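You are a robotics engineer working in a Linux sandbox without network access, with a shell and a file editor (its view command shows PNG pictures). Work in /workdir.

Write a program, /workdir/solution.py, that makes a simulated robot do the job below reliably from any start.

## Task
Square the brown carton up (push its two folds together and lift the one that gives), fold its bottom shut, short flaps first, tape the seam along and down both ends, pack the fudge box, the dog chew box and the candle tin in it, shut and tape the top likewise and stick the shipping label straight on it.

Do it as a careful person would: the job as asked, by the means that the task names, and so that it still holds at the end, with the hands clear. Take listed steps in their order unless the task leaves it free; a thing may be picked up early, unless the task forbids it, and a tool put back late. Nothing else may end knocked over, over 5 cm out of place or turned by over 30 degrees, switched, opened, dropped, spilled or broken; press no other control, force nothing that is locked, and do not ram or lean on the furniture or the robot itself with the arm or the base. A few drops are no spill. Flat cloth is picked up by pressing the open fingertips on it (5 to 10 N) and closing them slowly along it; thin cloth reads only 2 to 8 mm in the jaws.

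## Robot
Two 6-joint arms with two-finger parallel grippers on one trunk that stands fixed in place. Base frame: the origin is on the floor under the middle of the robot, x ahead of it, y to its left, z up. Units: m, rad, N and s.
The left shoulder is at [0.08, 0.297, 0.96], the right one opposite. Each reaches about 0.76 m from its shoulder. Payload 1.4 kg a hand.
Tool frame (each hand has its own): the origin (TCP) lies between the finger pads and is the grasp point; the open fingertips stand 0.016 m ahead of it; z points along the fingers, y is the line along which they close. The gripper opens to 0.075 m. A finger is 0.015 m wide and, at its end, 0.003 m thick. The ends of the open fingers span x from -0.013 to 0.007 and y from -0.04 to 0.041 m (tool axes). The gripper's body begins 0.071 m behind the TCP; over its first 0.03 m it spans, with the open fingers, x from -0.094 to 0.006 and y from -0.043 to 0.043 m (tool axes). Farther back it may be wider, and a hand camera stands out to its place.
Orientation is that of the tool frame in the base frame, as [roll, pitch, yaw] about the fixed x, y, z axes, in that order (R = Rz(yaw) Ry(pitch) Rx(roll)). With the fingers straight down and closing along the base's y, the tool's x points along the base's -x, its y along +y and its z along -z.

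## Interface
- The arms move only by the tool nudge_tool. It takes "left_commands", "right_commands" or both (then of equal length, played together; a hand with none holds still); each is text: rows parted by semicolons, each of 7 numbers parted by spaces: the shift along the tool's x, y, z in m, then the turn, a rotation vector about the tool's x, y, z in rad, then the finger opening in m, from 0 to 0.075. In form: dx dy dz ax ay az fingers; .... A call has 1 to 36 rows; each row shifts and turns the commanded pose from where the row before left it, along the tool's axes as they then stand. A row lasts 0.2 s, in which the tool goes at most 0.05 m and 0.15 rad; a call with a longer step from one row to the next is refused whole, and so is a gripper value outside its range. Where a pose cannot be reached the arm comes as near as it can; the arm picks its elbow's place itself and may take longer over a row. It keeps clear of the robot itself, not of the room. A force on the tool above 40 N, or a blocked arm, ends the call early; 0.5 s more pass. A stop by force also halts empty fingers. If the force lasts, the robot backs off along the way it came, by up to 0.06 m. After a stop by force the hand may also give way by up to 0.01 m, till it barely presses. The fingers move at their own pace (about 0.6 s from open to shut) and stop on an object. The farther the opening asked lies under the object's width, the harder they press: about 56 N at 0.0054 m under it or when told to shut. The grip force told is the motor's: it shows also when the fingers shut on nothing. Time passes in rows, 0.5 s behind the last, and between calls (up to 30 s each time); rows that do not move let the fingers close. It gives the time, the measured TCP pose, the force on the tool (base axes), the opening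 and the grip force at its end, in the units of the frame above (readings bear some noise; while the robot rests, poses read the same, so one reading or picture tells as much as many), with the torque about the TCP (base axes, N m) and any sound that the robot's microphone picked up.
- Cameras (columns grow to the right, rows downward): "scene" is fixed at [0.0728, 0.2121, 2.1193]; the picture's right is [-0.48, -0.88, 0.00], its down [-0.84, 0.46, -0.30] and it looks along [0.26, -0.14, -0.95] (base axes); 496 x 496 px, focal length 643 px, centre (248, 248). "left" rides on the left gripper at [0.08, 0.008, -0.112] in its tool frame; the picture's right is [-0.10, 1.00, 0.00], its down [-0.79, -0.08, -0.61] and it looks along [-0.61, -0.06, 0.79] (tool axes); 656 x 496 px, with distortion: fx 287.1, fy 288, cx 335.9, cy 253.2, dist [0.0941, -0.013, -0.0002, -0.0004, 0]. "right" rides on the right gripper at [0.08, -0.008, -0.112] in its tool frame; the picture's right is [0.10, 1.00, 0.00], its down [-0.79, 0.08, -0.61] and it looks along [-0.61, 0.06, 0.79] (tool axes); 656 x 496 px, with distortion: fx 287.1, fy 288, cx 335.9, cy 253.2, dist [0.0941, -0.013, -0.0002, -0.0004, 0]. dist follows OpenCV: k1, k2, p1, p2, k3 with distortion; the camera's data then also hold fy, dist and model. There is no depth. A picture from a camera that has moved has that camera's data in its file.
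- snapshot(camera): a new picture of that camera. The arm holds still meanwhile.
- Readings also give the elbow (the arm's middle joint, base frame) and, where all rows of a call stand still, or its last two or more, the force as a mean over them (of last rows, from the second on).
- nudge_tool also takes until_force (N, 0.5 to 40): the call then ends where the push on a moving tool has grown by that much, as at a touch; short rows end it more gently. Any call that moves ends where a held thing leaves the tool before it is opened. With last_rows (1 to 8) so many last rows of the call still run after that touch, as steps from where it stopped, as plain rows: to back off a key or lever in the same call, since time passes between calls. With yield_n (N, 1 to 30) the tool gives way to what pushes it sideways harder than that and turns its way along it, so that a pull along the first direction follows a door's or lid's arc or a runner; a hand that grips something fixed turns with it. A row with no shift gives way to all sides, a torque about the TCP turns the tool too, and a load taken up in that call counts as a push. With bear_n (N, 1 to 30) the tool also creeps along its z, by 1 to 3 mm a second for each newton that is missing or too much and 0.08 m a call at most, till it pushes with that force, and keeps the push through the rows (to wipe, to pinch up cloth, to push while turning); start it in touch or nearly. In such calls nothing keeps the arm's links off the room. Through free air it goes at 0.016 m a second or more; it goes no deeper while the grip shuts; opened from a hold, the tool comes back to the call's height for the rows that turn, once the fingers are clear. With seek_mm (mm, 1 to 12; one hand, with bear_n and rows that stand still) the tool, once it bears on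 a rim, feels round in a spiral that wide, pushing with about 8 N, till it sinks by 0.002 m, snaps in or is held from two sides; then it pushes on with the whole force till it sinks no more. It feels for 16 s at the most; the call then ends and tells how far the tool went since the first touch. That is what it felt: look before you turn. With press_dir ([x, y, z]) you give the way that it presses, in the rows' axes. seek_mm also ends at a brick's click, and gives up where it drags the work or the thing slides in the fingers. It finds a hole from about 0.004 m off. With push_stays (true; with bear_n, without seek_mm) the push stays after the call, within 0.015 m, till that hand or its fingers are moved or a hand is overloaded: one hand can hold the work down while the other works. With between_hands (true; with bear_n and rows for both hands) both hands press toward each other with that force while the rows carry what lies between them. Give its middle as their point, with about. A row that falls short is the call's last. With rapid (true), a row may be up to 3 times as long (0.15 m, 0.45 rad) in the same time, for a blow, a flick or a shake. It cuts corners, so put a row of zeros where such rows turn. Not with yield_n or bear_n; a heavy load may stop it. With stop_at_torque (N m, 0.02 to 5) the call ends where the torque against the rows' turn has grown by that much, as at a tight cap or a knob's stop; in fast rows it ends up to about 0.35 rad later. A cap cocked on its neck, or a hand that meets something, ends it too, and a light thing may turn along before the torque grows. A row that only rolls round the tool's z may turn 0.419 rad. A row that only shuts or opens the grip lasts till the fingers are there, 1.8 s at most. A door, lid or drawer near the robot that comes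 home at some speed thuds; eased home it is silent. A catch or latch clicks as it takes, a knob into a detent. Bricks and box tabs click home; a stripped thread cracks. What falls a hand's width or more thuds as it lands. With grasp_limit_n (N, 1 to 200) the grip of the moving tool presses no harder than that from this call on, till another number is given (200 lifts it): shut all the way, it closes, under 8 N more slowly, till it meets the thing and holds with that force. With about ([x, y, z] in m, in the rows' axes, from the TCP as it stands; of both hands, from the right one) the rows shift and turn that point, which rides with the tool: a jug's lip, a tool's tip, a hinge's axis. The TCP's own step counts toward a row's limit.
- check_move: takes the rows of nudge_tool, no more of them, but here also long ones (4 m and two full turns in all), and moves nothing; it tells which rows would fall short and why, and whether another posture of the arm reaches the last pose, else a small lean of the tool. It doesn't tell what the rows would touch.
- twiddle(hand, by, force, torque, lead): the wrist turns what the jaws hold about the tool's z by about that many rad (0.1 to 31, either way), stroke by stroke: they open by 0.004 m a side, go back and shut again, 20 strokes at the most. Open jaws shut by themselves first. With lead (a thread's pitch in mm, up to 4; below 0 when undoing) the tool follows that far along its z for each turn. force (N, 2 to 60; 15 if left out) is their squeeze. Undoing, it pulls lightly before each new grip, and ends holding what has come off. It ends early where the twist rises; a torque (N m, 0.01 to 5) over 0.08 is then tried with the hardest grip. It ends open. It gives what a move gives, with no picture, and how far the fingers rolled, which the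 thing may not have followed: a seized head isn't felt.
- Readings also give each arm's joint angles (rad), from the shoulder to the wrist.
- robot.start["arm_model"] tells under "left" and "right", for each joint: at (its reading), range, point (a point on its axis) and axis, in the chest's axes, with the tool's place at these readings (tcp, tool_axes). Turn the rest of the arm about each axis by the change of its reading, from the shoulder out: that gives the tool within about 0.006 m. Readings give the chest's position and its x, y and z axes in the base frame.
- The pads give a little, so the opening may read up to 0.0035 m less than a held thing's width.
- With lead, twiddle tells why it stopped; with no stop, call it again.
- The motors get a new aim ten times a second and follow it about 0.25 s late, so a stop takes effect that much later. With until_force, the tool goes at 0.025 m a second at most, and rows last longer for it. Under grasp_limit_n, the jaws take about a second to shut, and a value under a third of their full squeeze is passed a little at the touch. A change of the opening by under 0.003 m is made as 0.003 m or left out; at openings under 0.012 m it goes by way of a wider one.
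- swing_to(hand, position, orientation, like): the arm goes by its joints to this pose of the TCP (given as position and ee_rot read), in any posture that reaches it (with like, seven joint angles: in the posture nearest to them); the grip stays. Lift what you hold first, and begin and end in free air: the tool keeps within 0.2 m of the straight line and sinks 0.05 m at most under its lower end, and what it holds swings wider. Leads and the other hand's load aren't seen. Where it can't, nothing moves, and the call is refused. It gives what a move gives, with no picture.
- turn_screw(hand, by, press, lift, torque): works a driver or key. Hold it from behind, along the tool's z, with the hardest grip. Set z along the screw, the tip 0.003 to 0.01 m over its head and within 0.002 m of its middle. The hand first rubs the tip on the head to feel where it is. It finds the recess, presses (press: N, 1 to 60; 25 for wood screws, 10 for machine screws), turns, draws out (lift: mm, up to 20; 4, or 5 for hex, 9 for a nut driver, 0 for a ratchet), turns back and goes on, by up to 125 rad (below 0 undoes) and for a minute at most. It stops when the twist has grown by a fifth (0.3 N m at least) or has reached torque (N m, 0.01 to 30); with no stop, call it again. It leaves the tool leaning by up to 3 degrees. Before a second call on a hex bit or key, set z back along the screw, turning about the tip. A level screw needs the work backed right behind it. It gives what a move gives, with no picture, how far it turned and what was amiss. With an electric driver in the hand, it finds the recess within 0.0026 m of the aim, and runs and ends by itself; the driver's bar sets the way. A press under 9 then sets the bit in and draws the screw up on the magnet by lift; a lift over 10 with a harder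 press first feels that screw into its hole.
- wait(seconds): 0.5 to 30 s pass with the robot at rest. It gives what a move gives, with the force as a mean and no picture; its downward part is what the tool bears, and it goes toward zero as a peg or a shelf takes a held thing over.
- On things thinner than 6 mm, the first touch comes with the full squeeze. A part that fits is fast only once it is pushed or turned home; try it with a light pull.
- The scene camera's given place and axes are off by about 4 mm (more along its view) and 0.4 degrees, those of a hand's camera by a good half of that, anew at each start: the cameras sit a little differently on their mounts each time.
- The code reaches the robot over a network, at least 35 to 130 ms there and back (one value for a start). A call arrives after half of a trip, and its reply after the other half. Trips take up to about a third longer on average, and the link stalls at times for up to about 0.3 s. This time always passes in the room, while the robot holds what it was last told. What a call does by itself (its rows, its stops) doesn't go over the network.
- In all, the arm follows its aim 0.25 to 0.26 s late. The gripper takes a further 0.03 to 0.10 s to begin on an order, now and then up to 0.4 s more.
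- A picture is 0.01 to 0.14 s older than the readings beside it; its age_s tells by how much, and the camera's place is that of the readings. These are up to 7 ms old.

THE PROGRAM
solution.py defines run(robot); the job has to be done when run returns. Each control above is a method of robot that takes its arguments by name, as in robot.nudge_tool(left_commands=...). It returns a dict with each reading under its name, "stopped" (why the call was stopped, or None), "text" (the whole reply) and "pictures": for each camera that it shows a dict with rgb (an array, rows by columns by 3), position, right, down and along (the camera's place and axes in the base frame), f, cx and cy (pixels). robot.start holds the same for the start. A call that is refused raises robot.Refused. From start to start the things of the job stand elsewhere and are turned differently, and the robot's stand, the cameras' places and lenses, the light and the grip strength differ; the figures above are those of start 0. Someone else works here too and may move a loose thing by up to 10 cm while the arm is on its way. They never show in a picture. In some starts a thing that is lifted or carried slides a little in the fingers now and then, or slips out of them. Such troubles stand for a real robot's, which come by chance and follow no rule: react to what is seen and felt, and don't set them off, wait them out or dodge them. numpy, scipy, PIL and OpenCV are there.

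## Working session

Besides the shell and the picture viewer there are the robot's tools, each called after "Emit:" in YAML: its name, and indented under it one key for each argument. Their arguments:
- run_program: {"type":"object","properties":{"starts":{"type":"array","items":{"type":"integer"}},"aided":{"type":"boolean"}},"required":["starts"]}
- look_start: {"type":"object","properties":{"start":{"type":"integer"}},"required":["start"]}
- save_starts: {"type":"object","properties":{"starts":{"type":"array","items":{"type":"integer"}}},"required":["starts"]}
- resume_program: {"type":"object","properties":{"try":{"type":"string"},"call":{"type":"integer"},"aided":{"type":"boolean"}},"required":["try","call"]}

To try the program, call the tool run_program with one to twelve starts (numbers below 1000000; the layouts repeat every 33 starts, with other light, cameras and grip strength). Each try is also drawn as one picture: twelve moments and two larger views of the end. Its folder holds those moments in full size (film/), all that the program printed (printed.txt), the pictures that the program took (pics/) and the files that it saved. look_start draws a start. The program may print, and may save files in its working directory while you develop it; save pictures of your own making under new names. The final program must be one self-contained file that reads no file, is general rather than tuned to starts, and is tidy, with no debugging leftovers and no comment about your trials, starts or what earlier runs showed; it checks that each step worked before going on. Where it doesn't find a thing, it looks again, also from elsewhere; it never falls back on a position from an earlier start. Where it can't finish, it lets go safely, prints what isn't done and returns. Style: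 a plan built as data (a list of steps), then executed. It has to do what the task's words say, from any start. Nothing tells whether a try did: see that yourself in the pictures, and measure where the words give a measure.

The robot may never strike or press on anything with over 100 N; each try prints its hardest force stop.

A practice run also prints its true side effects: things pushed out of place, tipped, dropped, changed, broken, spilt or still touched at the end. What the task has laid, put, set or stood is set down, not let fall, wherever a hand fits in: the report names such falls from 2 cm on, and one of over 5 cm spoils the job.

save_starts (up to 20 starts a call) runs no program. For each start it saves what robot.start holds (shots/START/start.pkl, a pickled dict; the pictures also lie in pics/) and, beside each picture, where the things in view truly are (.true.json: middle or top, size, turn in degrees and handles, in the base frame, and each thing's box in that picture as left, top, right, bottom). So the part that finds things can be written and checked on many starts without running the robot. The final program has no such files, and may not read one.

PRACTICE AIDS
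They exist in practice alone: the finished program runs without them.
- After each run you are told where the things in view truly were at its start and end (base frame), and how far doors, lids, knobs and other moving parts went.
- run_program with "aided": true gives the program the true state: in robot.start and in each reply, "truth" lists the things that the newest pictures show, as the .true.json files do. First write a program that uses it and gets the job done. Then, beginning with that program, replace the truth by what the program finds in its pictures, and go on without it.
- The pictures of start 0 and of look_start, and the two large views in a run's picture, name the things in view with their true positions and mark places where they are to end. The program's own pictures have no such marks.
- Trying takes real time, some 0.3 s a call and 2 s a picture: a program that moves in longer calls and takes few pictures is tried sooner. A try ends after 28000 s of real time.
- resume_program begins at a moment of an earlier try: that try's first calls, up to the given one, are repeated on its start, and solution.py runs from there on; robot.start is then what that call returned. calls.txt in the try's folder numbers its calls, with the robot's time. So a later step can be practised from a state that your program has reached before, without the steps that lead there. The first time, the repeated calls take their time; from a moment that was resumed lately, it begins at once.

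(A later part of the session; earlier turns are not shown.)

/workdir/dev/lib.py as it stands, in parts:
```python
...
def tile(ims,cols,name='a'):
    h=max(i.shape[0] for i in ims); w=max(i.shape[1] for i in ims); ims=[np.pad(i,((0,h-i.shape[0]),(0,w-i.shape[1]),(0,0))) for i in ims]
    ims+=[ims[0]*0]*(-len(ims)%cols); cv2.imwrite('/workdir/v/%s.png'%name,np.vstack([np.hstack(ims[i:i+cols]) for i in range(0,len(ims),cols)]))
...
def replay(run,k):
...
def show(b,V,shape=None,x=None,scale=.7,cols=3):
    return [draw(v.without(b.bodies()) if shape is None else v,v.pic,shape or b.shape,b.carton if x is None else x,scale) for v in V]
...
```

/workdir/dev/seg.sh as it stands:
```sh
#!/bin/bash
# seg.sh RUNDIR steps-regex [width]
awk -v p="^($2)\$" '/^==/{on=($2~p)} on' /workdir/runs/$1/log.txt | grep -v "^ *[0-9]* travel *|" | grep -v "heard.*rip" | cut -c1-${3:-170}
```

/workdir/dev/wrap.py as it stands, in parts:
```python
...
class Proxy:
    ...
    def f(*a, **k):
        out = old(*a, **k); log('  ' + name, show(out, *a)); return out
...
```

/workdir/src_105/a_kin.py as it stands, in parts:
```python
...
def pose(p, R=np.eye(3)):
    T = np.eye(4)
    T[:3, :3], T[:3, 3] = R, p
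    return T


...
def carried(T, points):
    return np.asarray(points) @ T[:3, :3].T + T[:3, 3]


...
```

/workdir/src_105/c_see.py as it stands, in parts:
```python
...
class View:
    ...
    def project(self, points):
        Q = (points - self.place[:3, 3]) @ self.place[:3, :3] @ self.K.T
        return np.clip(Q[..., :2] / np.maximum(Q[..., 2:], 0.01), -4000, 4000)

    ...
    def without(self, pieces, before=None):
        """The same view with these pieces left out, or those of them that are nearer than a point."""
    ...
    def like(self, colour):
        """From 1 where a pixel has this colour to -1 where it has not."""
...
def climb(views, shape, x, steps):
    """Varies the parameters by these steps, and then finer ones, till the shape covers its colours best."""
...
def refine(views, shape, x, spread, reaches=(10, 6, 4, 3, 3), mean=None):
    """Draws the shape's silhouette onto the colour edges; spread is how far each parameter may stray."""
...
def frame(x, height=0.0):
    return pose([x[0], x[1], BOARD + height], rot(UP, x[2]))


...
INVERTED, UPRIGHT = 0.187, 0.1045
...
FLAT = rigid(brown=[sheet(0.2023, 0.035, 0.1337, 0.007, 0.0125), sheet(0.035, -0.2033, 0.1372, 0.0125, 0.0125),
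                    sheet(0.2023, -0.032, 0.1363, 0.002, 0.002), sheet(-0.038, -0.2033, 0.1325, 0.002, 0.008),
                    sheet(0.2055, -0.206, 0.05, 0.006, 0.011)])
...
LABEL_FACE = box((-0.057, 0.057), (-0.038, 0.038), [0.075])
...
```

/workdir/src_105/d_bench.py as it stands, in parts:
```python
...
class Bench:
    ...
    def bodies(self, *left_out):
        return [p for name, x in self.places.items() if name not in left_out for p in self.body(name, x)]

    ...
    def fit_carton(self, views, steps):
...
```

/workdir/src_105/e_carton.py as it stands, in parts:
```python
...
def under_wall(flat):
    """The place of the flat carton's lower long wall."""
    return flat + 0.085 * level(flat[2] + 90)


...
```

```bash
cd /workdir && cat src/c_see.py
```

```text
from b_rig import *


# ---------------------------------------------------------------- pictures

TINTS = {"tan": (0.19, 0.29, 0.12, 2.6), "pink": (0.42, -0.12, 0.16, 2.0), "yellow": (0.15, 0.85, 0.15, 1.7),
         "teal": (-0.40, 0.02, 0.14, 2.0), "red": (0.85, 0.07, 0.2, 2.0)}
FINGER = np.array([[0.002, 0, 0.017], [-0.004, 0.002, 0.017], [0.002, 0.016, -0.058],
                   [-0.06, 0, -0.06], [-0.06, 0.016, -0.07]])
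PALM = box((-0.094, 0.006), (-0.043, 0.043), (-0.101, -0.071))
CAMERA = box((0.0, 0.096), (-0.016, 0.016), (-0.128, -0.1))


def hand_pieces(T, width):
    """The fingers, the gripper's body and its camera as convex pieces."""
    fingers = [(FINGER + Y * width / 2) * [1, side, 1] for side in (1, -1)]
    return [carried(T, piece) for piece in fingers + [PALM, CAMERA]]


def link_pieces(arm, q):
    """The arm from the shoulder to the gripper as convex pieces."""
    T, points, _ = arm.chain(q)
    ends = [*points[1:], carried(T, [-0.044, 0, -0.11])]
    ball = np.vstack([0.034 * box(*[(-1, 1)] * 3), 0.055 * np.eye(3), -0.055 * np.eye(3)])
    return [np.vstack([a + ball, b + ball]) for a, b in zip(ends, ends[1:])]


class View:
    """A picture freed of lens distortion, kept as lightness and two colour ratios."""

    def __init__(self, picture, grey=None):
        R = np.column_stack([picture["right"], picture["down"], picture["along"]])
        self.place = pose(picture["position"], Rotation.from_matrix(R).as_matrix())
        self.K = np.array([[picture["f"], 0, picture["cx"] - 0.5],
                           [0, picture.get("fy", picture["f"]), picture["cy"] - 0.5], [0, 0, 1]])
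        dist = np.array(picture.get("dist", np.zeros(5)))
        rgb = cv2.undistort(cv2.GaussianBlur(picture["rgb"].astype(np.float32), (0, 0), 0.6), self.K, dist)
        self.free = (cv2.undistort(np.ones(rgb.shape[:2], np.float32), self.K, dist) > 0.99).astype(np.uint8)
        self.glare = rgb[..., 0] > 243
        r, g, b = np.log(rgb + 10).transpose(2, 0, 1)
        self.light, tint = (r + g + b) / 3, np.dstack([r - g, g - b])
        if grey is None:
            grey, bright = np.array([0, 0.06]), tint[(self.light > 4.5) & (self.light < 5.45)]
            for radius in (0.15, 0.08, 0.05):
                grey = np.median(bright[np.linalg.norm(bright - grey, axis=1) < radius], axis=0)
        self.grey, self.tint, self.maps = grey, tint - grey.astype(np.float32), {}

    def project(self, points):
        Q = (points - self.place[:3, 3]) @ self.place[:3, :3] @ self.K.T
        return np.clip(Q[..., :2] / np.maximum(Q[..., 2:], 0.01), -4000, 4000)

    def cover(self, pieces):
        """The pixels that these convex pieces cover."""
        mask = np.zeros_like(self.free)
        for piece in pieces:
            cv2.fillConvexPoly(mask, cv2.convexHull((self.project(piece) * 8).astype(np.int32)), 1, shift=3)
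        return mask

    def without(self, pieces, before=None):
        """The same view with these pieces left out, or those of them that are nearer than a point."""
        eye, view = self.place[:3, 3], copy.copy(self)
        depth = np.inf if before is None else np.linalg.norm(before - eye)
        pieces = [p for p in pieces
                  if ((p - eye) @ self.place[:3, 2]).min() > 0.015 and np.linalg.norm(p.mean(0) - eye) < depth]
        view.free = self.free & (1 - cv2.dilate(self.cover(pieces), np.ones((9, 9), np.uint8)))
        return view

    def like(self, colour):
        """From 1 where a pixel has this colour to -1 where it has not."""
        if colour not in self.maps:
            if colour == "grey":
                score = -self.like("tan")
            elif colour == "brown":
                smooth = cv2.GaussianBlur(self.tint, (0, 0), 0.9)
                unlike_wood = np.maximum(smooth @ np.float32([59, -32]), 12 * smooth[..., 1] - 5)
                glaring = np.where(self.glare, 16 * smooth[..., 1] - 1.5, -1)
                score = np.maximum(np.minimum(self.like("tan"), unlike_wood), glaring)
            elif colour == "white":
                score = np.minimum((self.light - np.percentile(self.light, 99.8) + 0.2) * 6,
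                                   (0.22 - np.linalg.norm(self.tint, axis=2)) * 10)
            else:
                a, b, leeway, most = TINTS[colour]
                size = np.hypot(a, b)
                share = self.tint @ np.float32([a, b]) / size ** 2
                off = np.abs(self.tint @ np.float32([-b, a])) / size
                score = np.minimum(np.minimum(2 * share - 1, 2 * (most - share)), 3 * (1 - off / leeway))
            self.maps[colour] = np.clip(score, -1, 1).astype(np.float32)
        return self.maps[colour]

    def read(self, image, pixels):
        return cv2.remap(image, pixels.astype(np.float32), None, cv2.INTER_LINEAR)

    def share(self, colour, points):
        """The share of these points, as far as they are in sight, that has the colour."""
        pixels = self.project(points)[None]
        seen = self.read(self.free, pixels) > 0
        return (self.read(self.like(colour), pixels)[seen] > 0).sum() / max(seen.sum(), 1)


# ---------------------------------------------------------------- fitting shapes to pictures
# A shape maps its parameters (x, y, heading and more) to convex pieces, listed by their colour.

def scan(views, shape, height, band, centre, reach, headings):
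    """The place and heading at which the shape's outline from above best fits the views."""
    cell = 0.004
    extent = max(np.abs(p[:, :2]).max() for pieces in shape([0, 0, 45]).values() for p in pieces) * 1.42 + band
    half, span = int(extent / cell), int(reach / cell)
    line = np.arange(-half - span, half + span + 1) * cell
    grid = np.dstack([*np.meshgrid(centre[0] + line, centre[1] + line), np.full((len(line),) * 2, BOARD + height)])
    pixels = [v.project(grid) for v in views]
    maps = {c: sum(v.read(v.like(c) * v.free, p) for v, p in zip(views, pixels)) for c in shape([0, 0, 0])}
    disc = cv2.getStructuringElement(cv2.MORPH_ELLIPSE, (2 * int(band / cell) + 1,) * 2)
    found = []
    for heading in headings:
        score = 0
        for colour, pieces in shape([0, 0, heading]).items():
            mask = np.zeros((2 * half + 1,) * 2, np.float32)
            for piece in pieces:
                cv2.fillConvexPoly(mask, cv2.convexHull(np.round(piece[:, :2] / cell + half).astype(np.int32)), 1)
            inner, outer = mask - cv2.erode(mask, disc), cv2.dilate(mask, disc) - mask
            score = score + cv2.matchTemplate(maps[colour], inner / inner.sum() - outer / outer.sum(), cv2.TM_CCORR)
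        _, best, _, (i, j) = cv2.minMaxLoc(score)
        found.append((best, centre[0] + (i - span) * cell, centre[1] + (j - span) * cell, heading))
    return np.array(max(found)[1:])


def climb(views, shape, x, steps):
    """Varies the parameters by these steps, and then finer ones, till the shape covers its colours best."""
    maps = [{c: v.like(c) * v.free for c in shape(x)} for v in views]

    def score(x):
        return sum(np.sum(m[c], where=v.cover(pieces).view(bool))
                   for c, pieces in shape(x).items() for v, m in zip(views, maps))
    best = score(x)
    for scale in (1, 0.5, 0.25, 0.125):
        for _ in range(12):
            start = x
            for d in np.diag(steps)[np.nonzero(steps)] * scale:
                best, x = max([(best, x), (score(x + d), x + d), (score(x - d), x - d)], key=lambda s: s[0])
            if x is start:
                break
    return x


def edges(view, colour, pieces, reach):
    """Points along the pieces' silhouette with their normals, and how far out the colour really ends."""
    pixels, rows, first = view.project(np.vstack(pieces)), [], 0
    for piece in pieces:
        hull = first + cv2.convexHull(pixels[first:first + len(piece)].astype(np.float32), returnPoints=False).ravel()
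        for a, b in zip(hull, np.roll(hull, -1)):
            count = int(np.linalg.norm(pixels[b] - pixels[a]) / 4) + 1
            rows += [(a, b, (k + 0.5) / count) for k in range(count)]
        first += len(piece)
    a, b, k = np.array(rows).T
    mix = np.zeros((len(rows), len(pixels)))
    mix[np.arange(len(rows)), a.astype(int)] += 1 - k
    mix[np.arange(len(rows)), b.astype(int)] += k
    along = pixels[b.astype(int)] - pixels[a.astype(int)]
    normal = along[:, ::-1] * [1, -1] / (np.linalg.norm(along, axis=1, keepdims=True) + 1e-9)
    offsets = np.arange(-reach - 2, reach + 2.1, 0.5)
    line = (mix @ pixels)[:, None] + normal[:, None] * offsets[:, None]
    beyond = view.read(view.cover(pieces), (mix @ pixels + 2.5 * normal)[None])[0] == 0
    free = view.read(view.free, line) > 0
    profile = view.read(view.like(colour), line)
    windows = np.lib.stride_tricks.sliding_window_view(profile, 10, axis=1)
    contrast = windows[..., 0] - windows[..., 9]
    where = offsets[:-9] + 0.5 * ((windows.sum(-1) - 10 * windows[..., 9]) / np.maximum(contrast, 0.1) - 0.5)
    contrast = contrast * (free[:, :-9] & free[:, 9:] & (windows[..., 4] > 0) & (windows[..., 5] <= 0))
    pick = np.arange(len(rows)), np.argmax(np.minimum(contrast, 1) * np.exp(-(offsets[4:-5] / reach) ** 2), axis=1)
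    keep = beyond & free[:, len(offsets) // 2]
    return mix[keep], normal[keep], where[pick][keep], (contrast[pick] > 0.8)[keep]


Fit = namedtuple("Fit", "x information support")


def refine(views, shape, x, spread, reaches=(10, 6, 4, 3, 3), mean=None):
    """Draws the shape's silhouette onto the colour edges; spread is how far each parameter may stray."""
    mean, spread = x if mean is None else mean, np.array(spread, float)
    for reach in reaches:
        shapes = [shape(x + d) for d in np.vstack([0 * spread, np.diag(spread) * 1e-3])]
        J, offsets, hits, leeway = [], [], [], []
        for view, colour in itertools.product(views, shapes[0]):
            mix, normal, offset, hit = edges(view, colour, shapes[0][colour], reach)
            pixels = np.array([view.project(np.vstack(s[colour])) for s in shapes])
            J.append(((mix @ (pixels[1:] - pixels[0])) * normal).sum(-1).T * 1e3)
            offsets.append(offset * hit)
            hits.append(hit)
            distance = np.linalg.norm(mix @ np.vstack(shapes[0][colour]) - view.place[:3, 3], axis=1)
            leeway.append(np.maximum(1.5, 0.0015 * view.K[0, 0] / distance))
        J, offsets, hits, leeway = map(np.concatenate, (J, offsets, hits, leeway))
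        step = np.zeros(len(x))
        for _ in range(5):
            weight = 0.3 * hits / (1 + ((offsets - J @ step) / (0.35 * reach)) ** 2) ** 2
            H = J.T @ (J * weight[:, None])
            step = np.linalg.solve(H + np.eye(len(x)), J.T @ (weight * offsets) - (x - mean) / spread)
        x = x + step * spread
    support = np.sum(hits & (np.abs(offsets - J @ step) < leeway)) / max(len(hits), 20)
    return Fit(x, H / np.outer(spread, spread), support)


def doubt(fit):
    """How unsure the fit's place on the board is."""
    return np.sqrt(np.trace(np.linalg.inv(fit.information + 1e-3 * np.eye(len(fit.x)))[:2, :2]))


# ---------------------------------------------------------------- the things

def frame(x, height=0.0):
    return pose([x[0], x[1], BOARD + height], rot(UP, x[2]))


def rigid(**parts):
    """The shape of a thing that only shifts and turns on the board."""
    return lambda x: {colour: [carried(frame(x), p) for p in pieces] for colour, pieces in parts.items()}


def sheet(y0, y1, half, z0, z1):
    return np.array([[-half, y0, z0], [half, y0, z0], [-half, y1, z1], [half, y1, z1]])


def flap_axes(outward, angle):
    """The directions along and out of a flap that is folded inward by this angle from upright."""
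    return UP * cos(angle) - outward * sin(angle), outward * cos(angle) + UP * sin(angle)


# The carton's own y runs along its seams to the left. Its fourth parameter is the angle between its walls.
HALF_WIDTH, HALF_LENGTH, FLAP = 0.0875, 0.1225, 0.085
INVERTED, UPRIGHT = 0.187, 0.1045
PACKING_BOARD = rigid(grey=[box((-0.1853, 0.1853), (-0.46, 0.46), (-0.008, 0))])
FLAT = rigid(brown=[sheet(0.2023, 0.035, 0.1337, 0.007, 0.0125), sheet(0.035, -0.2033, 0.1372, 0.0125, 0.0125),
                    sheet(0.2023, -0.032, 0.1363, 0.002, 0.002), sheet(-0.038, -0.2033, 0.1325, 0.002, 0.008),
                    sheet(0.2055, -0.206, 0.05, 0.006, 0.011)])


def lying(x):
    """The squared carton on its side."""
    under = sheet(-HALF_LENGTH, HALF_LENGTH, 0.136, 0, 0)
    return rigid(brown=[np.vstack([under, under + 2 * HALF_WIDTH * np.array([0, -cos(x[3]), sin(x[3])])])])(x)


class Standing(namedtuple("Standing", "hinge")):
    """The carton on end; x[4:] are the angles of the left, near, right and far flaps."""

    def __call__(self, x):
        across, along = HALF_WIDTH * np.array([sin(x[3]), -cos(x[3]), 0]), HALF_LENGTH * Y
        foot = np.array([along + across, along - across, -along - across, across - along])
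        rim = foot + UP * self.hinge
        flaps = [np.array([p, q] * 2) + np.outer([0, 0, FLAP, FLAP], flap_axes(unit(np.cross(q - p, UP)), angle)[0])
                 for p, q, angle in zip(rim, np.roll(rim, -1, axis=0), x[4:])]
        return rigid(brown=[np.vstack([foot, rim + UP * 0.001])] + flaps)(x)


# A thing is seen by its coloured pieces, which lie mostly at one level; width is that of its grip.
Thing = namedtuple("Thing", "colour pieces level headings body width")


def small_box(colour, length, width, height):
    pieces = [box((-length / 2, length / 2), (-width / 2, width / 2), (0, height))]
    return Thing(colour, pieces, 0.6 * height, range(0, 180, 10), pieces, width)


FUDGE, CHEWS, TIN, GUN, LABEL = "fudge box", "dog chew box", "candle tin", "tape gun", "shipping label"
HANDLE = box((-0.152, -0.024), (-0.0275, -0.0065), (0.014, 0.044))
GUN_RED = [HANDLE, drum(0.037, 0.01, 0.036, [0.053])]
GUN_BODY = [HANDLE, drum(0.037, 0.01, 0.055, (0, 0.055)), box((0.06, 0.154), (-0.063, 0.0), (0, 0.058))]
ON_EDGE = pose([0, -0.029, 0.049], rot(Y, -22) @ rot(X, -90))
LABEL_FACE = box((-0.057, 0.057), (-0.038, 0.038), [0.075])
THINGS = {
    FUDGE: small_box("pink", 0.11, 0.052, 0.036),
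    CHEWS: small_box("yellow", 0.1, 0.055, 0.04),
    TIN: Thing("teal", [drum(0, 0, 0.023, [0.04])], 0.04, [0], [drum(0, 0, 0.0275, (0, 0.04))], 0.055),
    GUN: Thing("red", GUN_RED, 0.044, range(0, 360, 8), GUN_BODY, 0.022),
    LABEL: Thing("white", [LABEL_FACE], 0.075, range(-40, 41, 8),
                 [LABEL_FACE, box((-0.034, 0.085), (-0.06, 0.06), (0, 0.075))], 0)}
TIPPED = {
    FUDGE: small_box("pink", 0.11, 0.036, 0.052),
    CHEWS: small_box("yellow", 0.1, 0.04, 0.055),
    GUN: Thing("red", [carried(ON_EDGE, piece) for piece in GUN_RED], 0.04, range(0, 360, 8),
               [carried(ON_EDGE, piece) for piece in GUN_BODY], 0.055)}


def postures(name):
    return [kinds[name] for kinds in (THINGS, TIPPED) if name in kinds]


def body(thing, x):
    return [carried(frame(x), piece) for piece in thing.body]


# ---------------------------------------------------------------- calibration

ARM_SPREAD = np.r_[0.02, 0.015, 0.015, 0.05, 0.05, 0.05, [0.008] * 3, [0.009] * 3, 0.002, 0.002, 0.005, [0.004] * 3]
SCENE_SPREAD = np.array([0.004, 0.004, 0.012, 0.007, 0.007, 0.007])
Sighting = namedtuple("Sighting", "camera place joints fit")


def resect(view, carton, board, turn):
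    """Fits the camera's displacement and the board's place to a view of the flat carton."""
    def shape(x, with_board=True):
        T = view.place @ inverse(twist(x[:6])) @ inverse(view.place)
        parts = {**FLAT(carton), **(PACKING_BOARD(x[6:]) if with_board else {})}
        return {colour: [carried(T, p) for p in pieces] for colour, pieces in parts.items()}
    start, spread = np.r_[np.zeros(6), board], [0.02] * 3 + [0.1] * 3 + [0.004, 0.004, 0.5]
    x = climb([view], lambda x: shape(x, False), start, np.r_[0, 0, 0, [turn] * 3, 0, 0, 0])
    x = refine([view], lambda x: shape(x, False), x, spread, (16, 12, 8, 5), start).x
    return refine([view], shape, x, spread, (8, 5, 3, 3), start)


class Calibration:
    """The errors of the arms' readings and of the cameras' mounts, as found from sightings of the flat carton."""

    def __init__(self, model):
        self.model, self.arm = model, dict(model)
        self.mount = {camera: np.eye(4) for camera in (*HANDS, "scene")}

    def place(self, camera, given, joints):
        """Where a camera truly is."""
        if camera != "scene":
            given = self.arm[camera].fk(joints) @ inverse(self.model[camera].fk(joints)) @ given
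        return given @ self.mount[camera]

    def solve(self, sightings, carton, board):
        """Gives the true places of the carton and the board, and how badly each sighting fits."""
        spread = np.r_[ARM_SPREAD, ARM_SPREAD, SCENE_SPREAD, 0.03, 0.03, 3, 0.01, 0.01, 1]
        floor = np.diag(np.r_[[0.0005] * 3, [0.001] * 3, 0.0005, 0.0005, 0.05] ** 2)
        roots = []
        for s in sightings:
            values, vectors = np.linalg.eigh(s.fit.information @ np.linalg.inv(np.eye(9) + floor @ s.fit.information))
            roots.append(np.sqrt(np.maximum(values, 0))[:, None] * vectors.T)

        def errors(z):
            p = z * spread
            for hand, a in zip(HANDS, (p[:18], p[18:36])):
                self.arm[hand], self.mount[hand] = self.model[hand].corrected(a[:6], a[6:12]), twist(a[12:])
            self.mount["scene"] = twist(p[36:42])
            back = frame(carton) @ inverse(frame(carton + p[42:45]))
            seen = [untwist(inverse(s.place) @ back @ self.place(s.camera, s.place, s.joints)) for s in sightings]
            return np.array([root @ (np.r_[d, board + p[45:]] - s.fit.x) for root, d, s in zip(roots, seen, sightings)])
        z = least_squares(lambda z: np.r_[errors(z).ravel(), z], np.zeros(len(spread)),
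                          loss="soft_l1", f_scale=2.5, max_nfev=25).x
        misfit, p = np.linalg.norm(errors(z), axis=1), z * spread
        B = frame(carton + p[42:45]) @ inverse(frame(carton)) @ frame(board + p[45:])
        return carton + p[42:45], np.r_[B[:2, 3], heading_of(B[:3, 0])], misfit
```

```bash
cd /workdir && cat dev/lib.py && cat dev/ed.py
```

```text
import sys; sys.path.insert(0,'/workdir/src')
from h_plan import *
import pickle,glob,time
np.set_printoptions(precision=1,suppress=True,linewidth=170)
S0=pickle.load(open('/workdir/shots/0/start.pkl','rb')); MODEL={h:Arm(S0,h) for h in HANDS}
def reading(r,h): return pose(r[h+'_position'],Rotation.from_euler('xyz',r[h+'_ee_rot']).as_matrix())
def joints(r,h): return MODEL[h].ik(reading(r,h),np.array(r[h+'_joint angles'])[JOINTS],slack=.35)[0]
def camera_of(f): return {'l':'left','r':'right','s':'scene'}[f.split('/')[-1][2]]
def mask(v,cam,r,ARM=MODEL):
    for h in HANDS:
        q=joints(r,h); P=hand_pieces(ARM[h].fk(q),r[h+'_width'])
        v.free=v.without(P[:3] if h==cam else P+link_pieces(ARM[h],q)).free
    if cam!='scene': v.free[335:]=0
def draw(v,rgb,shape,x,scale=1):
    im=cv2.undistort(rgb['rgb'],v.K,np.array(rgb.get('dist',np.zeros(5))))[...,::-1].copy(); im[v.free==0]//=2
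    for c,pieces in shape(x).items():
        mix,n,d,hit=edges(v,c,pieces,3); uv=mix@v.project(np.vstack(pieces))
        for p,k,e in zip(uv,hit,d): cv2.circle(im,tuple(int(round(a)) for a in p),1,(0,255,0) if k and abs(e)<1.5 else (255,0,255),-1)
    return cv2.resize(im,None,fx=scale,fy=scale,interpolation=cv2.INTER_AREA)
def tile(ims,cols,name='a'):
    h=max(i.shape[0] for i in ims); w=max(i.shape[1] for i in ims); ims=[np.pad(i,((0,h-i.shape[0]),(0,w-i.shape[1]),(0,0))) for i in ims]
    ims+=[ims[0]*0]*(-len(ims)%cols); cv2.imwrite('/workdir/v/%s.png'%name,np.vstack([np.hstack(ims[i:i+cols]) for i in range(0,len(ims),cols)]))
def calibrated(s):
    SG,c,b,cal,C,B,grey=pickle.load(open('/tmp/sg%d.pkl'%s,'rb')); return cal,C,B,grey
def loadview(f,cal,grey):
    d=pickle.load(open(f,'rb')); cam=camera_of(f); v=View(d['pic'],grey.get(cam))
    v.place=cal.place(cam,v.place,None if cam=='scene' else joints(d['last'],cam)); mask(v,cam,d['last'],cal.arm); v.pic=d['pic']; v.truth={t['name']:t for t in d['truth'] or []}; v.last=d['last']; v.cam=cam
    return v
class NoRobot:
    start=S0; n=0
def replay(run,k):
    D=sorted(glob.glob("/workdir/runs/%s*"%run))[0]; L=pickle.load(open(D+'/looks.pkl','rb'))[k]; d=L['state']; b=Bench(NoRobot())
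    def arms(X):
        out={h:Arm.__new__(Arm) for h in X}
        for h in X: vars(out[h]).update(X[h],low=MODEL[h].low,high=MODEL[h].high)
        return out
    b.rig.model,b.rig.arm=arms(d['model']),arms(d['arm']); b.calibration=Calibration(b.rig.model); b.calibration.arm=arms(d['carm']); b.calibration.mount=d['mount']
    vars(b.rig).update(d['rig']); vars(b).update(d['bench']); b.shape={'flat':FLAT,'lying':lying}.get(d['shape']) or Standing(d['shape']); V=[]
    for m in L['views']:
        pic=dict(m['pic'],rgb=cv2.imread('%s/%03d%s.png'%(D,m['n'],m['cam'][0]))[...,::-1].copy())
        v=b.develop(Shot(m['cam'],View(pic,b.grey[m['cam']]),m['joints'],m['widths'])); v.pic=pic; V.append(v)
    b.truth=d['truth']; b.G=d['G']
    return b,V,L
def show(b,V,shape=None,x=None,scale=.7,cols=3):
    return [draw(v.without(b.bodies()) if shape is None else v,v.pic,shape or b.shape,b.carton if x is None else x,scale) for v in V]
def checkpoint(run,k):
    D=sorted(glob.glob("/workdir/runs/%s*"%run),key=len)[0]; d=pickle.load(open(D+'/ck.pkl','rb'))[k]; b=Bench(NoRobot())
    def arms(X):
        out={h:Arm.__new__(Arm) for h in X}
        for h in X: vars(out[h]).update(X[h],low=MODEL[h].low,high=MODEL[h].high)
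        return out
    b.rig.model,b.rig.arm=arms(d['model']),arms(d['arm']); b.calibration=Calibration(b.rig.model); b.calibration.arm=arms(d['carm']); b.calibration.mount=d['mount']
    vars(b.rig).update(d['rig']); vars(b).update(d['bench']); b.shape={'flat':FLAT,'lying':lying}.get(d['shape']) or Standing(d['shape']); b.truth=d['truth']
    return b
def dry(b,show=True):
    """moves only update the goal; prints joint rows"""
    def move(step=0.04, turn=7.8, jaws=None, rest=0, grasp_limit=None, **paths):
        r=b.rig; r.opening.update(jaws or {}); rows=r.trace({h: p if isinstance(p, list) else [p] for h, p in paths.items()}, step, turn)
        for h in rows:
            if show is True or show==h:
                print(h,len(rows[h]),'rows'); print(np.round(np.degrees(rows[h][::max(1,len(rows[h])//8)]+rows[h][-1:])).astype(int))
            r.goal[h]=rows[h][-1]; r.sent[h]=r.model[h].fk(r.goal[h])
    b.rig.move=move; b.rig.joints=lambda h:b.rig.goal[h]
def sub(p,*pairs):
    p='/workdir/'+p; s=open(p).read()
    for a,b in zip(pairs[::2],pairs[1::2]):
        assert s.count(a)==1,(p,a,s.count(a))
        s=s.replace(a,b)
    open(p,'w').write(s)
```

```bash
cd /workdir && cat src/g_tape.py
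```

```text
from f_goods import *

# ---------------------------------------------------------------- taping and labelling
# A stage of the tape gun's way: its speed (m a row), and points with the roller's place along the seam and
# above the top, the gun's tilt, and the force of the carton on the roller along the seam and upward.

TAPE_ON = [(0.02, [(-0.17, -0.042, -20, 0, 0)]),
           (0.008, [(-0.135, -0.042, -20, 0, 0), (-0.135, -0.042, -20, -5, 0)])]
TAPE_UP = [(-0.135, z, -20 + 120 * (z + 0.03), -5, 0) for z in (-0.028, -0.015, -0.005, 0.003, 0.01, 0.017, 0.024)]
TAPE_OVER = [(0.006, [(-0.113, 0.0125, -7, -1, 3), (-0.104, 0.0125, 0, 0, 5)]),
             (0.008, [(-0.05, 0.0125, 5, 0, 5)])]
TAPE_OFF = [(0.008, [(0.03, 0.0125, 15, -0.5, 5), (0.08, 0.0125, 38, -0.5, 5)]),
            (0.007, [(0.11, 0.0125, 44, 0, 5)]),
            (0.005, [(0.122, 0.0125, 48, 0, 4), (0.14, 0.01, 52, 0, 2.5)]),
            (0.008, [(0.14, -0.008, 52, 0, 0), (0.135, -0.012, 52, 5, 0)]),
            (0.008, [(0.135, -0.025, 52, 5, 0)]),
            (0.008, [(0.135, -0.045, 52, 5, 0)]),
            (0.008, [(0.135, -0.045, 36, 4, 0)]),
            (0.015, [(0.145, -0.045, 34, 0, 0), (0.17, -0.04, 30, 0, 0), (0.19, 0, 20, 0, 0), (0.17, 0.06, 10, 0, 0)]),
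            (0.025, [(0, 0.06, 0, 0, 0), (-0.2, 0.05, -5, 0, 0)])]


def ready_gun(bench):
    """Lays the tape gun on the board so that it can be taken for taping."""
    lay_gun_flat(bench)
    if best_grasp(bench, GUN, [TAPING_GRASP], bench.place(GUN)) is None:
        carry(bench, GUN, MOVING_GRASPS, gun_berth(bench))


def take_gun(bench):
    """Lifts the tape gun, turns it nose down and looks how it sits in the fingers."""
    rig = bench.rig
    H = pick(bench, GUN, [TAPING_GRASP])
    rig.move(step=0.02, right=shifted(rig.aimed("right"), UP * 0.15))
    rig.move(turn=5.7, rest=3, right=loaded(bench, GUN_READY))
    check_held(bench)
    views, T = bench.look("right", "scene"), rig.at("right")

    def shape(x):
        return {"red": [carried(T @ twist(x) @ inverse(H), piece) for piece in THINGS[GUN].pieces]}
    x = climb(views, shape, np.zeros(6), [0.004, 0, 0.004, 0, 0.05, 0])
    fit = refine(views, shape, x, [0.006, 0.001, 0.004, 0.01, 0.1, 0.01], mean=np.zeros(6))
    bench.held = bench.held._replace(grasp=H @ inverse(twist(fit.x)))
    if fit.support < WELL_SEEN or abs(fit.x[4]) > 0.35:
        raise Trouble("the tape gun sits askew in the fingers")


def return_gun(bench):
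    lay_gun_flat(bench)
    carry(bench, GUN, MOVING_GRASPS, bench.homes[GUN])


def hold_shut(bench):
    """Presses both long flaps down with the open left fingers, one on each."""
    rig, C = bench.rig, frame(bench.carton, bench.shape.hinge + 0.002)

    def hand(height, force):
        return rig.pushing("left", C @ tip([0, 0.07, height], dipped(-Y, 62), x=Y), -UP * force)
    bench.travel({"left": OPEN}, left=hand(0.11, 0))
    rig.move(rest=1, left=hand(0.075, 0))
    rig.move(step=0.015, left=[hand(0.04, 2), hand(0.025, 6)])
    rig.move(step=0.008, rest=2, jaws={"left": 0.055}, left=hand(0, 16))
    if rig.fingertips("left")[2] > C[2, 3] + 0.012:
        raise Trouble("the long flaps do not go flat")
    bench.carton[4:] = 90, 86, 90, 86
    bench.find_carton(["right"], steps=(0.008, 0.008, 4, 0, 0, 0, 0, 0))


def tape_seam(bench):
    """Tapes the seam, unless the tape is on already."""
    ready_gun(bench)
    if min(bench.carton[[5, 7]]) > 70 and is_taped(bench):
        return
    bench.carton[[5, 7]] = 50
    slide(bench, "taping")
    hold_shut(bench)
    take_gun(bench)
    roll_strip(bench)
    put_back(bench)
    if not is_taped(bench):
        raise Trouble("the tape does not run along the seam and down both ends")


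def roll_strip(bench):
    """Rolls one strip up the right end, along the seam and down the left end, while the left hand steadies."""
    rig, C = bench.rig, frame(bench.carton, bench.shape.hinge + 0.002)
    beside = tip(carried(C, [0.062, 0.05, 0]), dipped(level(-100), 33), x=level(80))

    def gun(y, z, tilt, along, up):
        return loaded(bench, C @ rolling(y, z, tilt), C[:3, :3] @ [0, along, up])

    def steadying(along):
        return rig.pushing("left", beside, C[:3, :3] @ [0, 0.7 * max(along, 0), -14])

    def roller():
        return carried(inverse(C) @ rig.at("right") @ inverse(bench.held.grasp), ROLLER)
    for speed, points in TAPE_ON:
        rig.move(step=speed, rest=1, right=[gun(*point) for point in points])
    wall = roller()[1]
    for point in TAPE_UP:
        rig.move(step=0.008, rest=1, right=gun(*point))
        if roller()[1] > wall + 0.012 and roller()[2] > 0:
            break
    for speed, points in TAPE_OVER:
        rig.move(step=speed, rest=1, right=[gun(*point) for point in points])
        if roller()[2] < 0:
            raise Trouble("the roller does not come over the edge")
    rig.move(left=[shifted(rig.at("left"), UP * 0.03), shifted(beside, UP * 0.04)])
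    rig.move(step=0.012, rest=1, jaws={"left": 0}, left=steadying(0))
    for speed, points in TAPE_OFF:
        rig.move(step=speed, rest=1, right=[gun(*point) for point in points], left=[steadying(point[3]) for point in points])
    rig.move(step=0.02, left=[rig.at("left"), shifted(rig.at("left"), UP * 0.06)])
    bench.carton[4:] = 90


def is_taped(bench):
    """Looks at the strip, if need be also from squarely before the carton's ends."""
    views = bench.find_carton(steps=(0.008, 0.008, 4, 0, 0, 10, 0, 10))
    if min(tape_cover(bench, views)) < 0.75:
        bench.watch(HANDS, frame(bench.carton, bench.shape.hinge)[:3, 3], (0, 0.4, 0.2), bench.carton[2] / 2)
        views += bench.look(*HANDS)
    return min(tape_cover(bench, views)) > 0.75


def tape_cover(bench, views):
    """The shares of the right end's top 3 cm, the seam and the left end's top 3 cm that show tape."""
    C = frame(bench.carton, bench.shape.hinge + 0.002)
    down = np.outer(np.linspace(-0.03, -0.004, 8), UP)
    stretches = [(down - HALF_LENGTH * Y, -Y), (np.outer(np.linspace(-0.115, 0.115, 40), Y), UP), (down + HALF_LENGTH * Y, Y)]
    shares = []
    for points, normal in stretches:
        votes = np.zeros(len(points))
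        for view in views:
            facing = unit(carried(inverse(C), view.place[:3, 3]) - points.mean(0)) @ normal
            pixels = view.project(carried(C, points[:, None] + np.outer([-0.06, -0.012, 0.012, 0.06], X)))
            redness = view.read(view.tint, pixels)[..., 0]
            taped = redness[:, 1:3].max(axis=1) > redness[:, [0, 3]].mean(axis=1) + 0.06
            votes += (facing > 0.2) * facing * view.read(view.free, pixels).all(axis=1) * np.where(taped, 1, -1)
        shares.append(np.mean(votes[votes != 0] > 0) if votes.any() else 0.0)
    return shares


def stick_label(bench):
    """Peels the label off by its free end, lays it along the far flap and presses it on."""
    rig = bench.rig
    bench.park("right")
    bench.find(LABEL)
    F = frame(bench.places[LABEL], 0.075)
    T = tip([-0.041, 0, -0.003], dipped(X, 18), y=-UP)
    ready = F @ shifted(T, [-0.035, 0, 0.008])
    bench.travel({"left": 0.03}, left=F @ shifted(T, [-0.06, 0, 0.1]))
    rig.move(rest=1, left=ready)
    rig.settle("left", ready)
    corrected = rig.settle("left", ready)
    rig.move(step=0.01, rest=1, left=corrected(F @ T))
    rig.grip(200, left=0)
    rig.move(step=0.005, rest=1, left=corrected(F @ shifted(T, [-0.005, 0, 0.015])))
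    rig.move(step=0.012, left=[corrected(F @ shifted(T, d)) for d in ([-0.03, 0, 0.06], [-0.05, 0, 0.13])])
    view, = bench.look("left")
    if view.share("white", carried(F, box(np.linspace(-0.05, 0.05, 11), np.linspace(-0.03, 0.03, 7), [0]))) > 0.4:
        raise Trouble("the label stays on its feeder")
    M = frame(bench.carton, UPRIGHT + 0.0025) @ pose([0.04, 0, 0])

    def laying(height):
        return M @ tip([0, np.sqrt(0.098 ** 2 - min(height, 0.056) ** 2) - 0.057, height + 0.003], dipped(-Y, 18), y=-UP)

    def presser(x, y, height, force=0.0):
        return rig.pushing("right", tip(carried(M, [x, y, height]), dipped(Y, 60), x=-Y), -UP * force)
    rig.move(rest=1, left=[shifted(laying(0.12), 0.03 * M[:3, 1]), laying(0.075)])
    corrected = rig.settle("left", laying(0.075))
    for heights in ((0.056, 0.045, 0.03), (0.015, 0)):
        rig.move(step=0.006, rest=1, left=[corrected(laying(height)) for height in heights])
    bench.travel({"right": 0}, right=presser(0, -0.02, 0.03))
    rig.move(step=0.008, rest=1, right=presser(0, -0.02, 0, 6))
    rig.grip(left=0.012)
    rig.move(step=0.008, left=[shifted(rig.aimed("left"), M[:3, :3] @ d) for d in ([0, 0.03, 0.006], [0, 0.08, 0.03])])
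    bench.park("left")
    last = 0, -0.02
    for spot in [(-0.02, -0.04), (0.02, -0.04), (0.02, 0), (-0.02, 0), (-0.02, 0.04), (0.02, 0.04)]:
        rig.move(step=0.015, rest=1, right=[presser(*last, 0.012), presser(*spot, 0.012), presser(*spot, 0, 6)])
        last = spot
    rig.move(step=0.02, right=presser(*last, 0.06))
    check_label(bench, M)


def check_label(bench, M):
    def shape(x):
        return {"white": [carried(frame(x, UPRIGHT + 0.003 - 0.075), LABEL_FACE)]}
    views = bench.find_carton(steps=(0.008, 0.008, 4, 0, 0, 0, 0, 0))
    x = climb(views, shape, np.r_[M[:2, 3], bench.carton[2] + 90], [0.01, 0.01, 6])
    fit = refine(views, shape, x, [0.02, 0.02, 10])
    if fit.support < WELL_SEEN or abs(wrap(fit.x[2] - bench.carton[2], 90)) > 6:
        raise Trouble("the label does not lie straight on the carton")
```

```bash
cd /workdir && cat > dev/t67.py <<'E'
from lib import *
for run,ks in (('105_start99',[8,9,10,11]),('105_start106',[12,13,14,15]),('105_start101',[9]),('105_start115',[8])):
    for k in ks:
        b,V,L=replay(run,k); V=[v.without(b.bodies()) for v in V]; out=[]
        for shape,x0 in ((FLAT,b.carton),(lying,np.r_[under_wall(b.carton),15])):
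            steps=np.array([0.03,0.03,12,10])[:len(x0)]; spread=np.array([.02,.02,5,6])[:len(x0)]
            x=climb(V,shape,x0,steps*(np.arange(len(steps))<3)); f=refine(V,shape,climb(V,shape,x,steps/2),spread)
            out.append((np.round(f.x*np.r_[1000,1000,1,1][:len(x0)]),round(f.support,2)))
        print(run,k,out)
E
cd dev && python3 t67.py; cd ..; dev/seg.sh 105_start115 21 200
```

```text
105_start99 8 [(array([467., -65.,   0.]), np.float64(0.63)), (array([451.,  18.,   0.,   9.]), np.float64(0.45))]
105_start99 9 [(array([404.,  -7.,   3.]), np.float64(0.25)), (array([401.,  63.,   5.,  12.]), np.float64(0.36))]
105_start99 10 [(array([411.,  -8.,   2.]), np.float64(0.32)), (array([407.,  82.,   2.,   7.]), np.float64(0.36))]
105_start99 11 [(array([387., -18.,   8.]), np.float64(0.19)), (array([388.,  66.,   8.,  12.]), np.float64(0.25))]
105_start106 12 [(array([482., -49.,   1.]), np.float64(0.73)), (array([482.,  34.,   1.,   4.]), np.float64(0.51))]
105_start106 13 [(array([473., -56.,  -2.]), np.float64(0.27)), (array([477.,  37.,  -0.,  16.]), np.float64(0.69))]
105_start106 14 [(array([477., -52.,  -1.]), np.float64(0.29)), (array([478.,  38.,  -0.,  15.]), np.float64(0.68))]
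105_start106 15 [(array([472., -59.,  -0.]), np.float64(0.22)), (array([481.,  40.,  -1.,  16.]), np.float64(0.64))]
105_start101 9 [(array([435., -75.,   1.]), np.float64(0.5)), (array([438.,   9.,   1.,   3.]), np.float64(0.55))]
105_start115 8 [(array([365., -49.,   0.]), np.float64(0.63)), (array([366.,  38.,   1.,   3.]), np.float64(0.64))]
== 21 stick the label on
  #52 shi 483,302,1 s1.00 d0.4 err 0,3,1
   390 stick_ |l e-2,-1,2 w30 z828
   391 stick_ |l e-2,-1,1 w30 z826
   392 stick_ |l e-2,0,1 w30 z826
   393 stick_ |l e-1,2,3 w30 z820
   394 stick_ C[462,-37,800 y-38 t90] L[491,299,830 y-90 t0] |l e3,1,14 w0 z832
   395 stick_ L[484,299,831 y-89 t2] |l e1,1,2 w0 z835
   396 stick_ L[432,299,922 y-88 t32] |l e0,0,-2 w0 z946
   398 stick_ L[439,-77,912 y-127 t33] |l e-2,5,2 w0 z935
   399 stick_ L[442,-84,909 y-128 t34] |l e-1,4,2 w0 z932
   400 stick_ L[438,-80,873 y-128 t23] |l e2,2,3 w0 z889
   401 stick_ L[436,-79,859 y-128 t2] |l e0,1,4 w0 z860
   403 stick_ C[462,-36,800 y-38 t90] L[436,-79,859 y-128 t0] |r e3,3,17 w0 z853
   404 stick_ L[435,-79,857 y-128 t0] |l e1,1,6 w12 z863
   405 stick_ L[435,-79,854 y-128 t0] |l e1,0,0 w12 z886
   407 stick_ |r e3,6,17 w0 z853
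   408 stick_ |r e3,4,19 w0 z853
   409 stick_ |r e3,5,19 w0 z853
   410 stick_ |r e2,5,16 w0 z853
   411 stick_ L[435,-79,853 y-128 t0] |r e4,5,15 w0 z853
   412 stick_ |r e4,6,18 w0 z853
   413 stick_ |r e-1,0,-3 w0 z912
  #53 carton 406,-108,52,90,90,88,97,91 s0.47 d0.5 err 4,-6,0,-1,0,-3,7,0
  TROUBLE the label does not lie straight on the carton
   418 let_go |l e0,0,1 w75 z1025 |r e-1,0,-1 w75 z1025
   419 let_go |l e-1,1,2 w75 z1101 |r e-3,2,-6 w75 z1095
  #54 carton 406,-107,52,91,90,89,97,88 s0.53 d0.5 err 3,-5,0,0,0,-1,7,-2
  #55 shi FAIL 555,237,22 s0.01 d31622.8 err 126,316,60
  #56 shi FAIL 479,302,1 s0.00 d44721.4 err 50,381,39
  #57 shi FAIL 554,256,6 s0.00 d44721.4 err 125,335,44
  #58 shi FAIL 479,302,-3 s0.00 d44721.4 err 50,381,35
  #59 shi FAIL 483,302,1 s0.00 d44721.4 err 54,381,39
  #60 shi FAIL 479,302,-3 s0.00 d44721.4 err 50,381,35
  #61 shi 451,-449,1 s0.76 d1.6 err 22,-370,39
   445 stick_ |l e1,-1,3 w29 z834
   446 stick_ |l e1,1,0 w29 z828
   447 stick_ |l e1,2,-7 w29 z824
   448 stick_ |l e-2,-1,0 w29 z827
   449 stick_ |l e-2,-1,1 w0 z828
   450 stick_ |l e2,3,-7 w0 z835
   451 stick_ |l e0,1,-1 w0 z956
   453 stick_ |l e3,0,-2 w0 z931
   454 stick_ |l e4,0,-3 w0 z931
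   455 stick_ |l e1,-1,4 w0 z893
   456 stick_ |l e0,0,2 w0 z861
   458 stick_ |r e4,3,18 w0 z853
   459 stick_ L[435,-78,853 y-128 t0] |l e0,0,3 w12 z862
   460 stick_ |l e0,-2,-1 w12 z888
   462 stick_ |r e6,6,16 w0 z853
   463 stick_ |r e7,3,20 w0 z853
   464 stick_ |r e7,5,19 w0 z853
   465 stick_ |r e5,4,15 w0 z853
   466 stick_ |r e5,5,15 w0 z853
   467 stick_ |r e5,7,18 w0 z853
   468 stick_ |r e1,-1,-3 w0 z912
  #62 carton 406,-106,52,90,90,88,98,90 s0.46 d0.5 err 4,-4,0,-1,0,-2,8,0
  check_label 427,-76,142 s0.56
   472 END t955 cpu4
```

```bash
cd /workdir && cat > dev/t68.py <<'E'
from lib import *
run,k=sys.argv[1],int(sys.argv[2])
b,V,L=replay(run,k); ok=b.fit_carton(V,L['arg'][0])
def shape(x): return {"white": [carried(frame(x, UPRIGHT + 0.003 - 0.075), LABEL_FACE)]}
M = frame(b.carton, UPRIGHT + 0.0025) @ pose([0.04, 0, 0])
x = climb(V, shape, np.r_[M[:2, 3], b.carton[2] + 90], [0.01, 0.01, 6]); fit = refine(V, shape, x, [0.02, 0.02, 10])
print(x*[1000,1000,1],fit.x*[1000,1000,1],fit.support,b.carton[2])
ims=show(b,V,shape,fit.x,1); out=[]
for v,im in zip(V,ims):
    c=v.project(frame(fit.x,0.105)[:3,3]).astype(int); r=110; sl=np.s_[max(0,c[1]-r):c[1]+r,max(0,c[0]-r):c[0]+r]
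    out+= [cv2.resize(im[sl],None,fx=1.6,fy=1.6)]
for v in V:
    c=v.project(frame(fit.x,0.105)[:3,3]).astype(int); r=110; sl=np.s_[max(0,c[1]-r):c[1]+r,max(0,c[0]-r):c[0]+r]
    out+= [cv2.resize(np.dstack([((v.like('white')[sl]+1)*127).astype(np.uint8)]*3),None,fx=1.6,fy=1.6)]
tile(out,3)
E
cd dev && python3 t68.py 105_start115 53
```

```text
[427.3 -77.7 142.6] [426.4 -76.5 142.3] 0.5391304347826087 51.87272213801929
```

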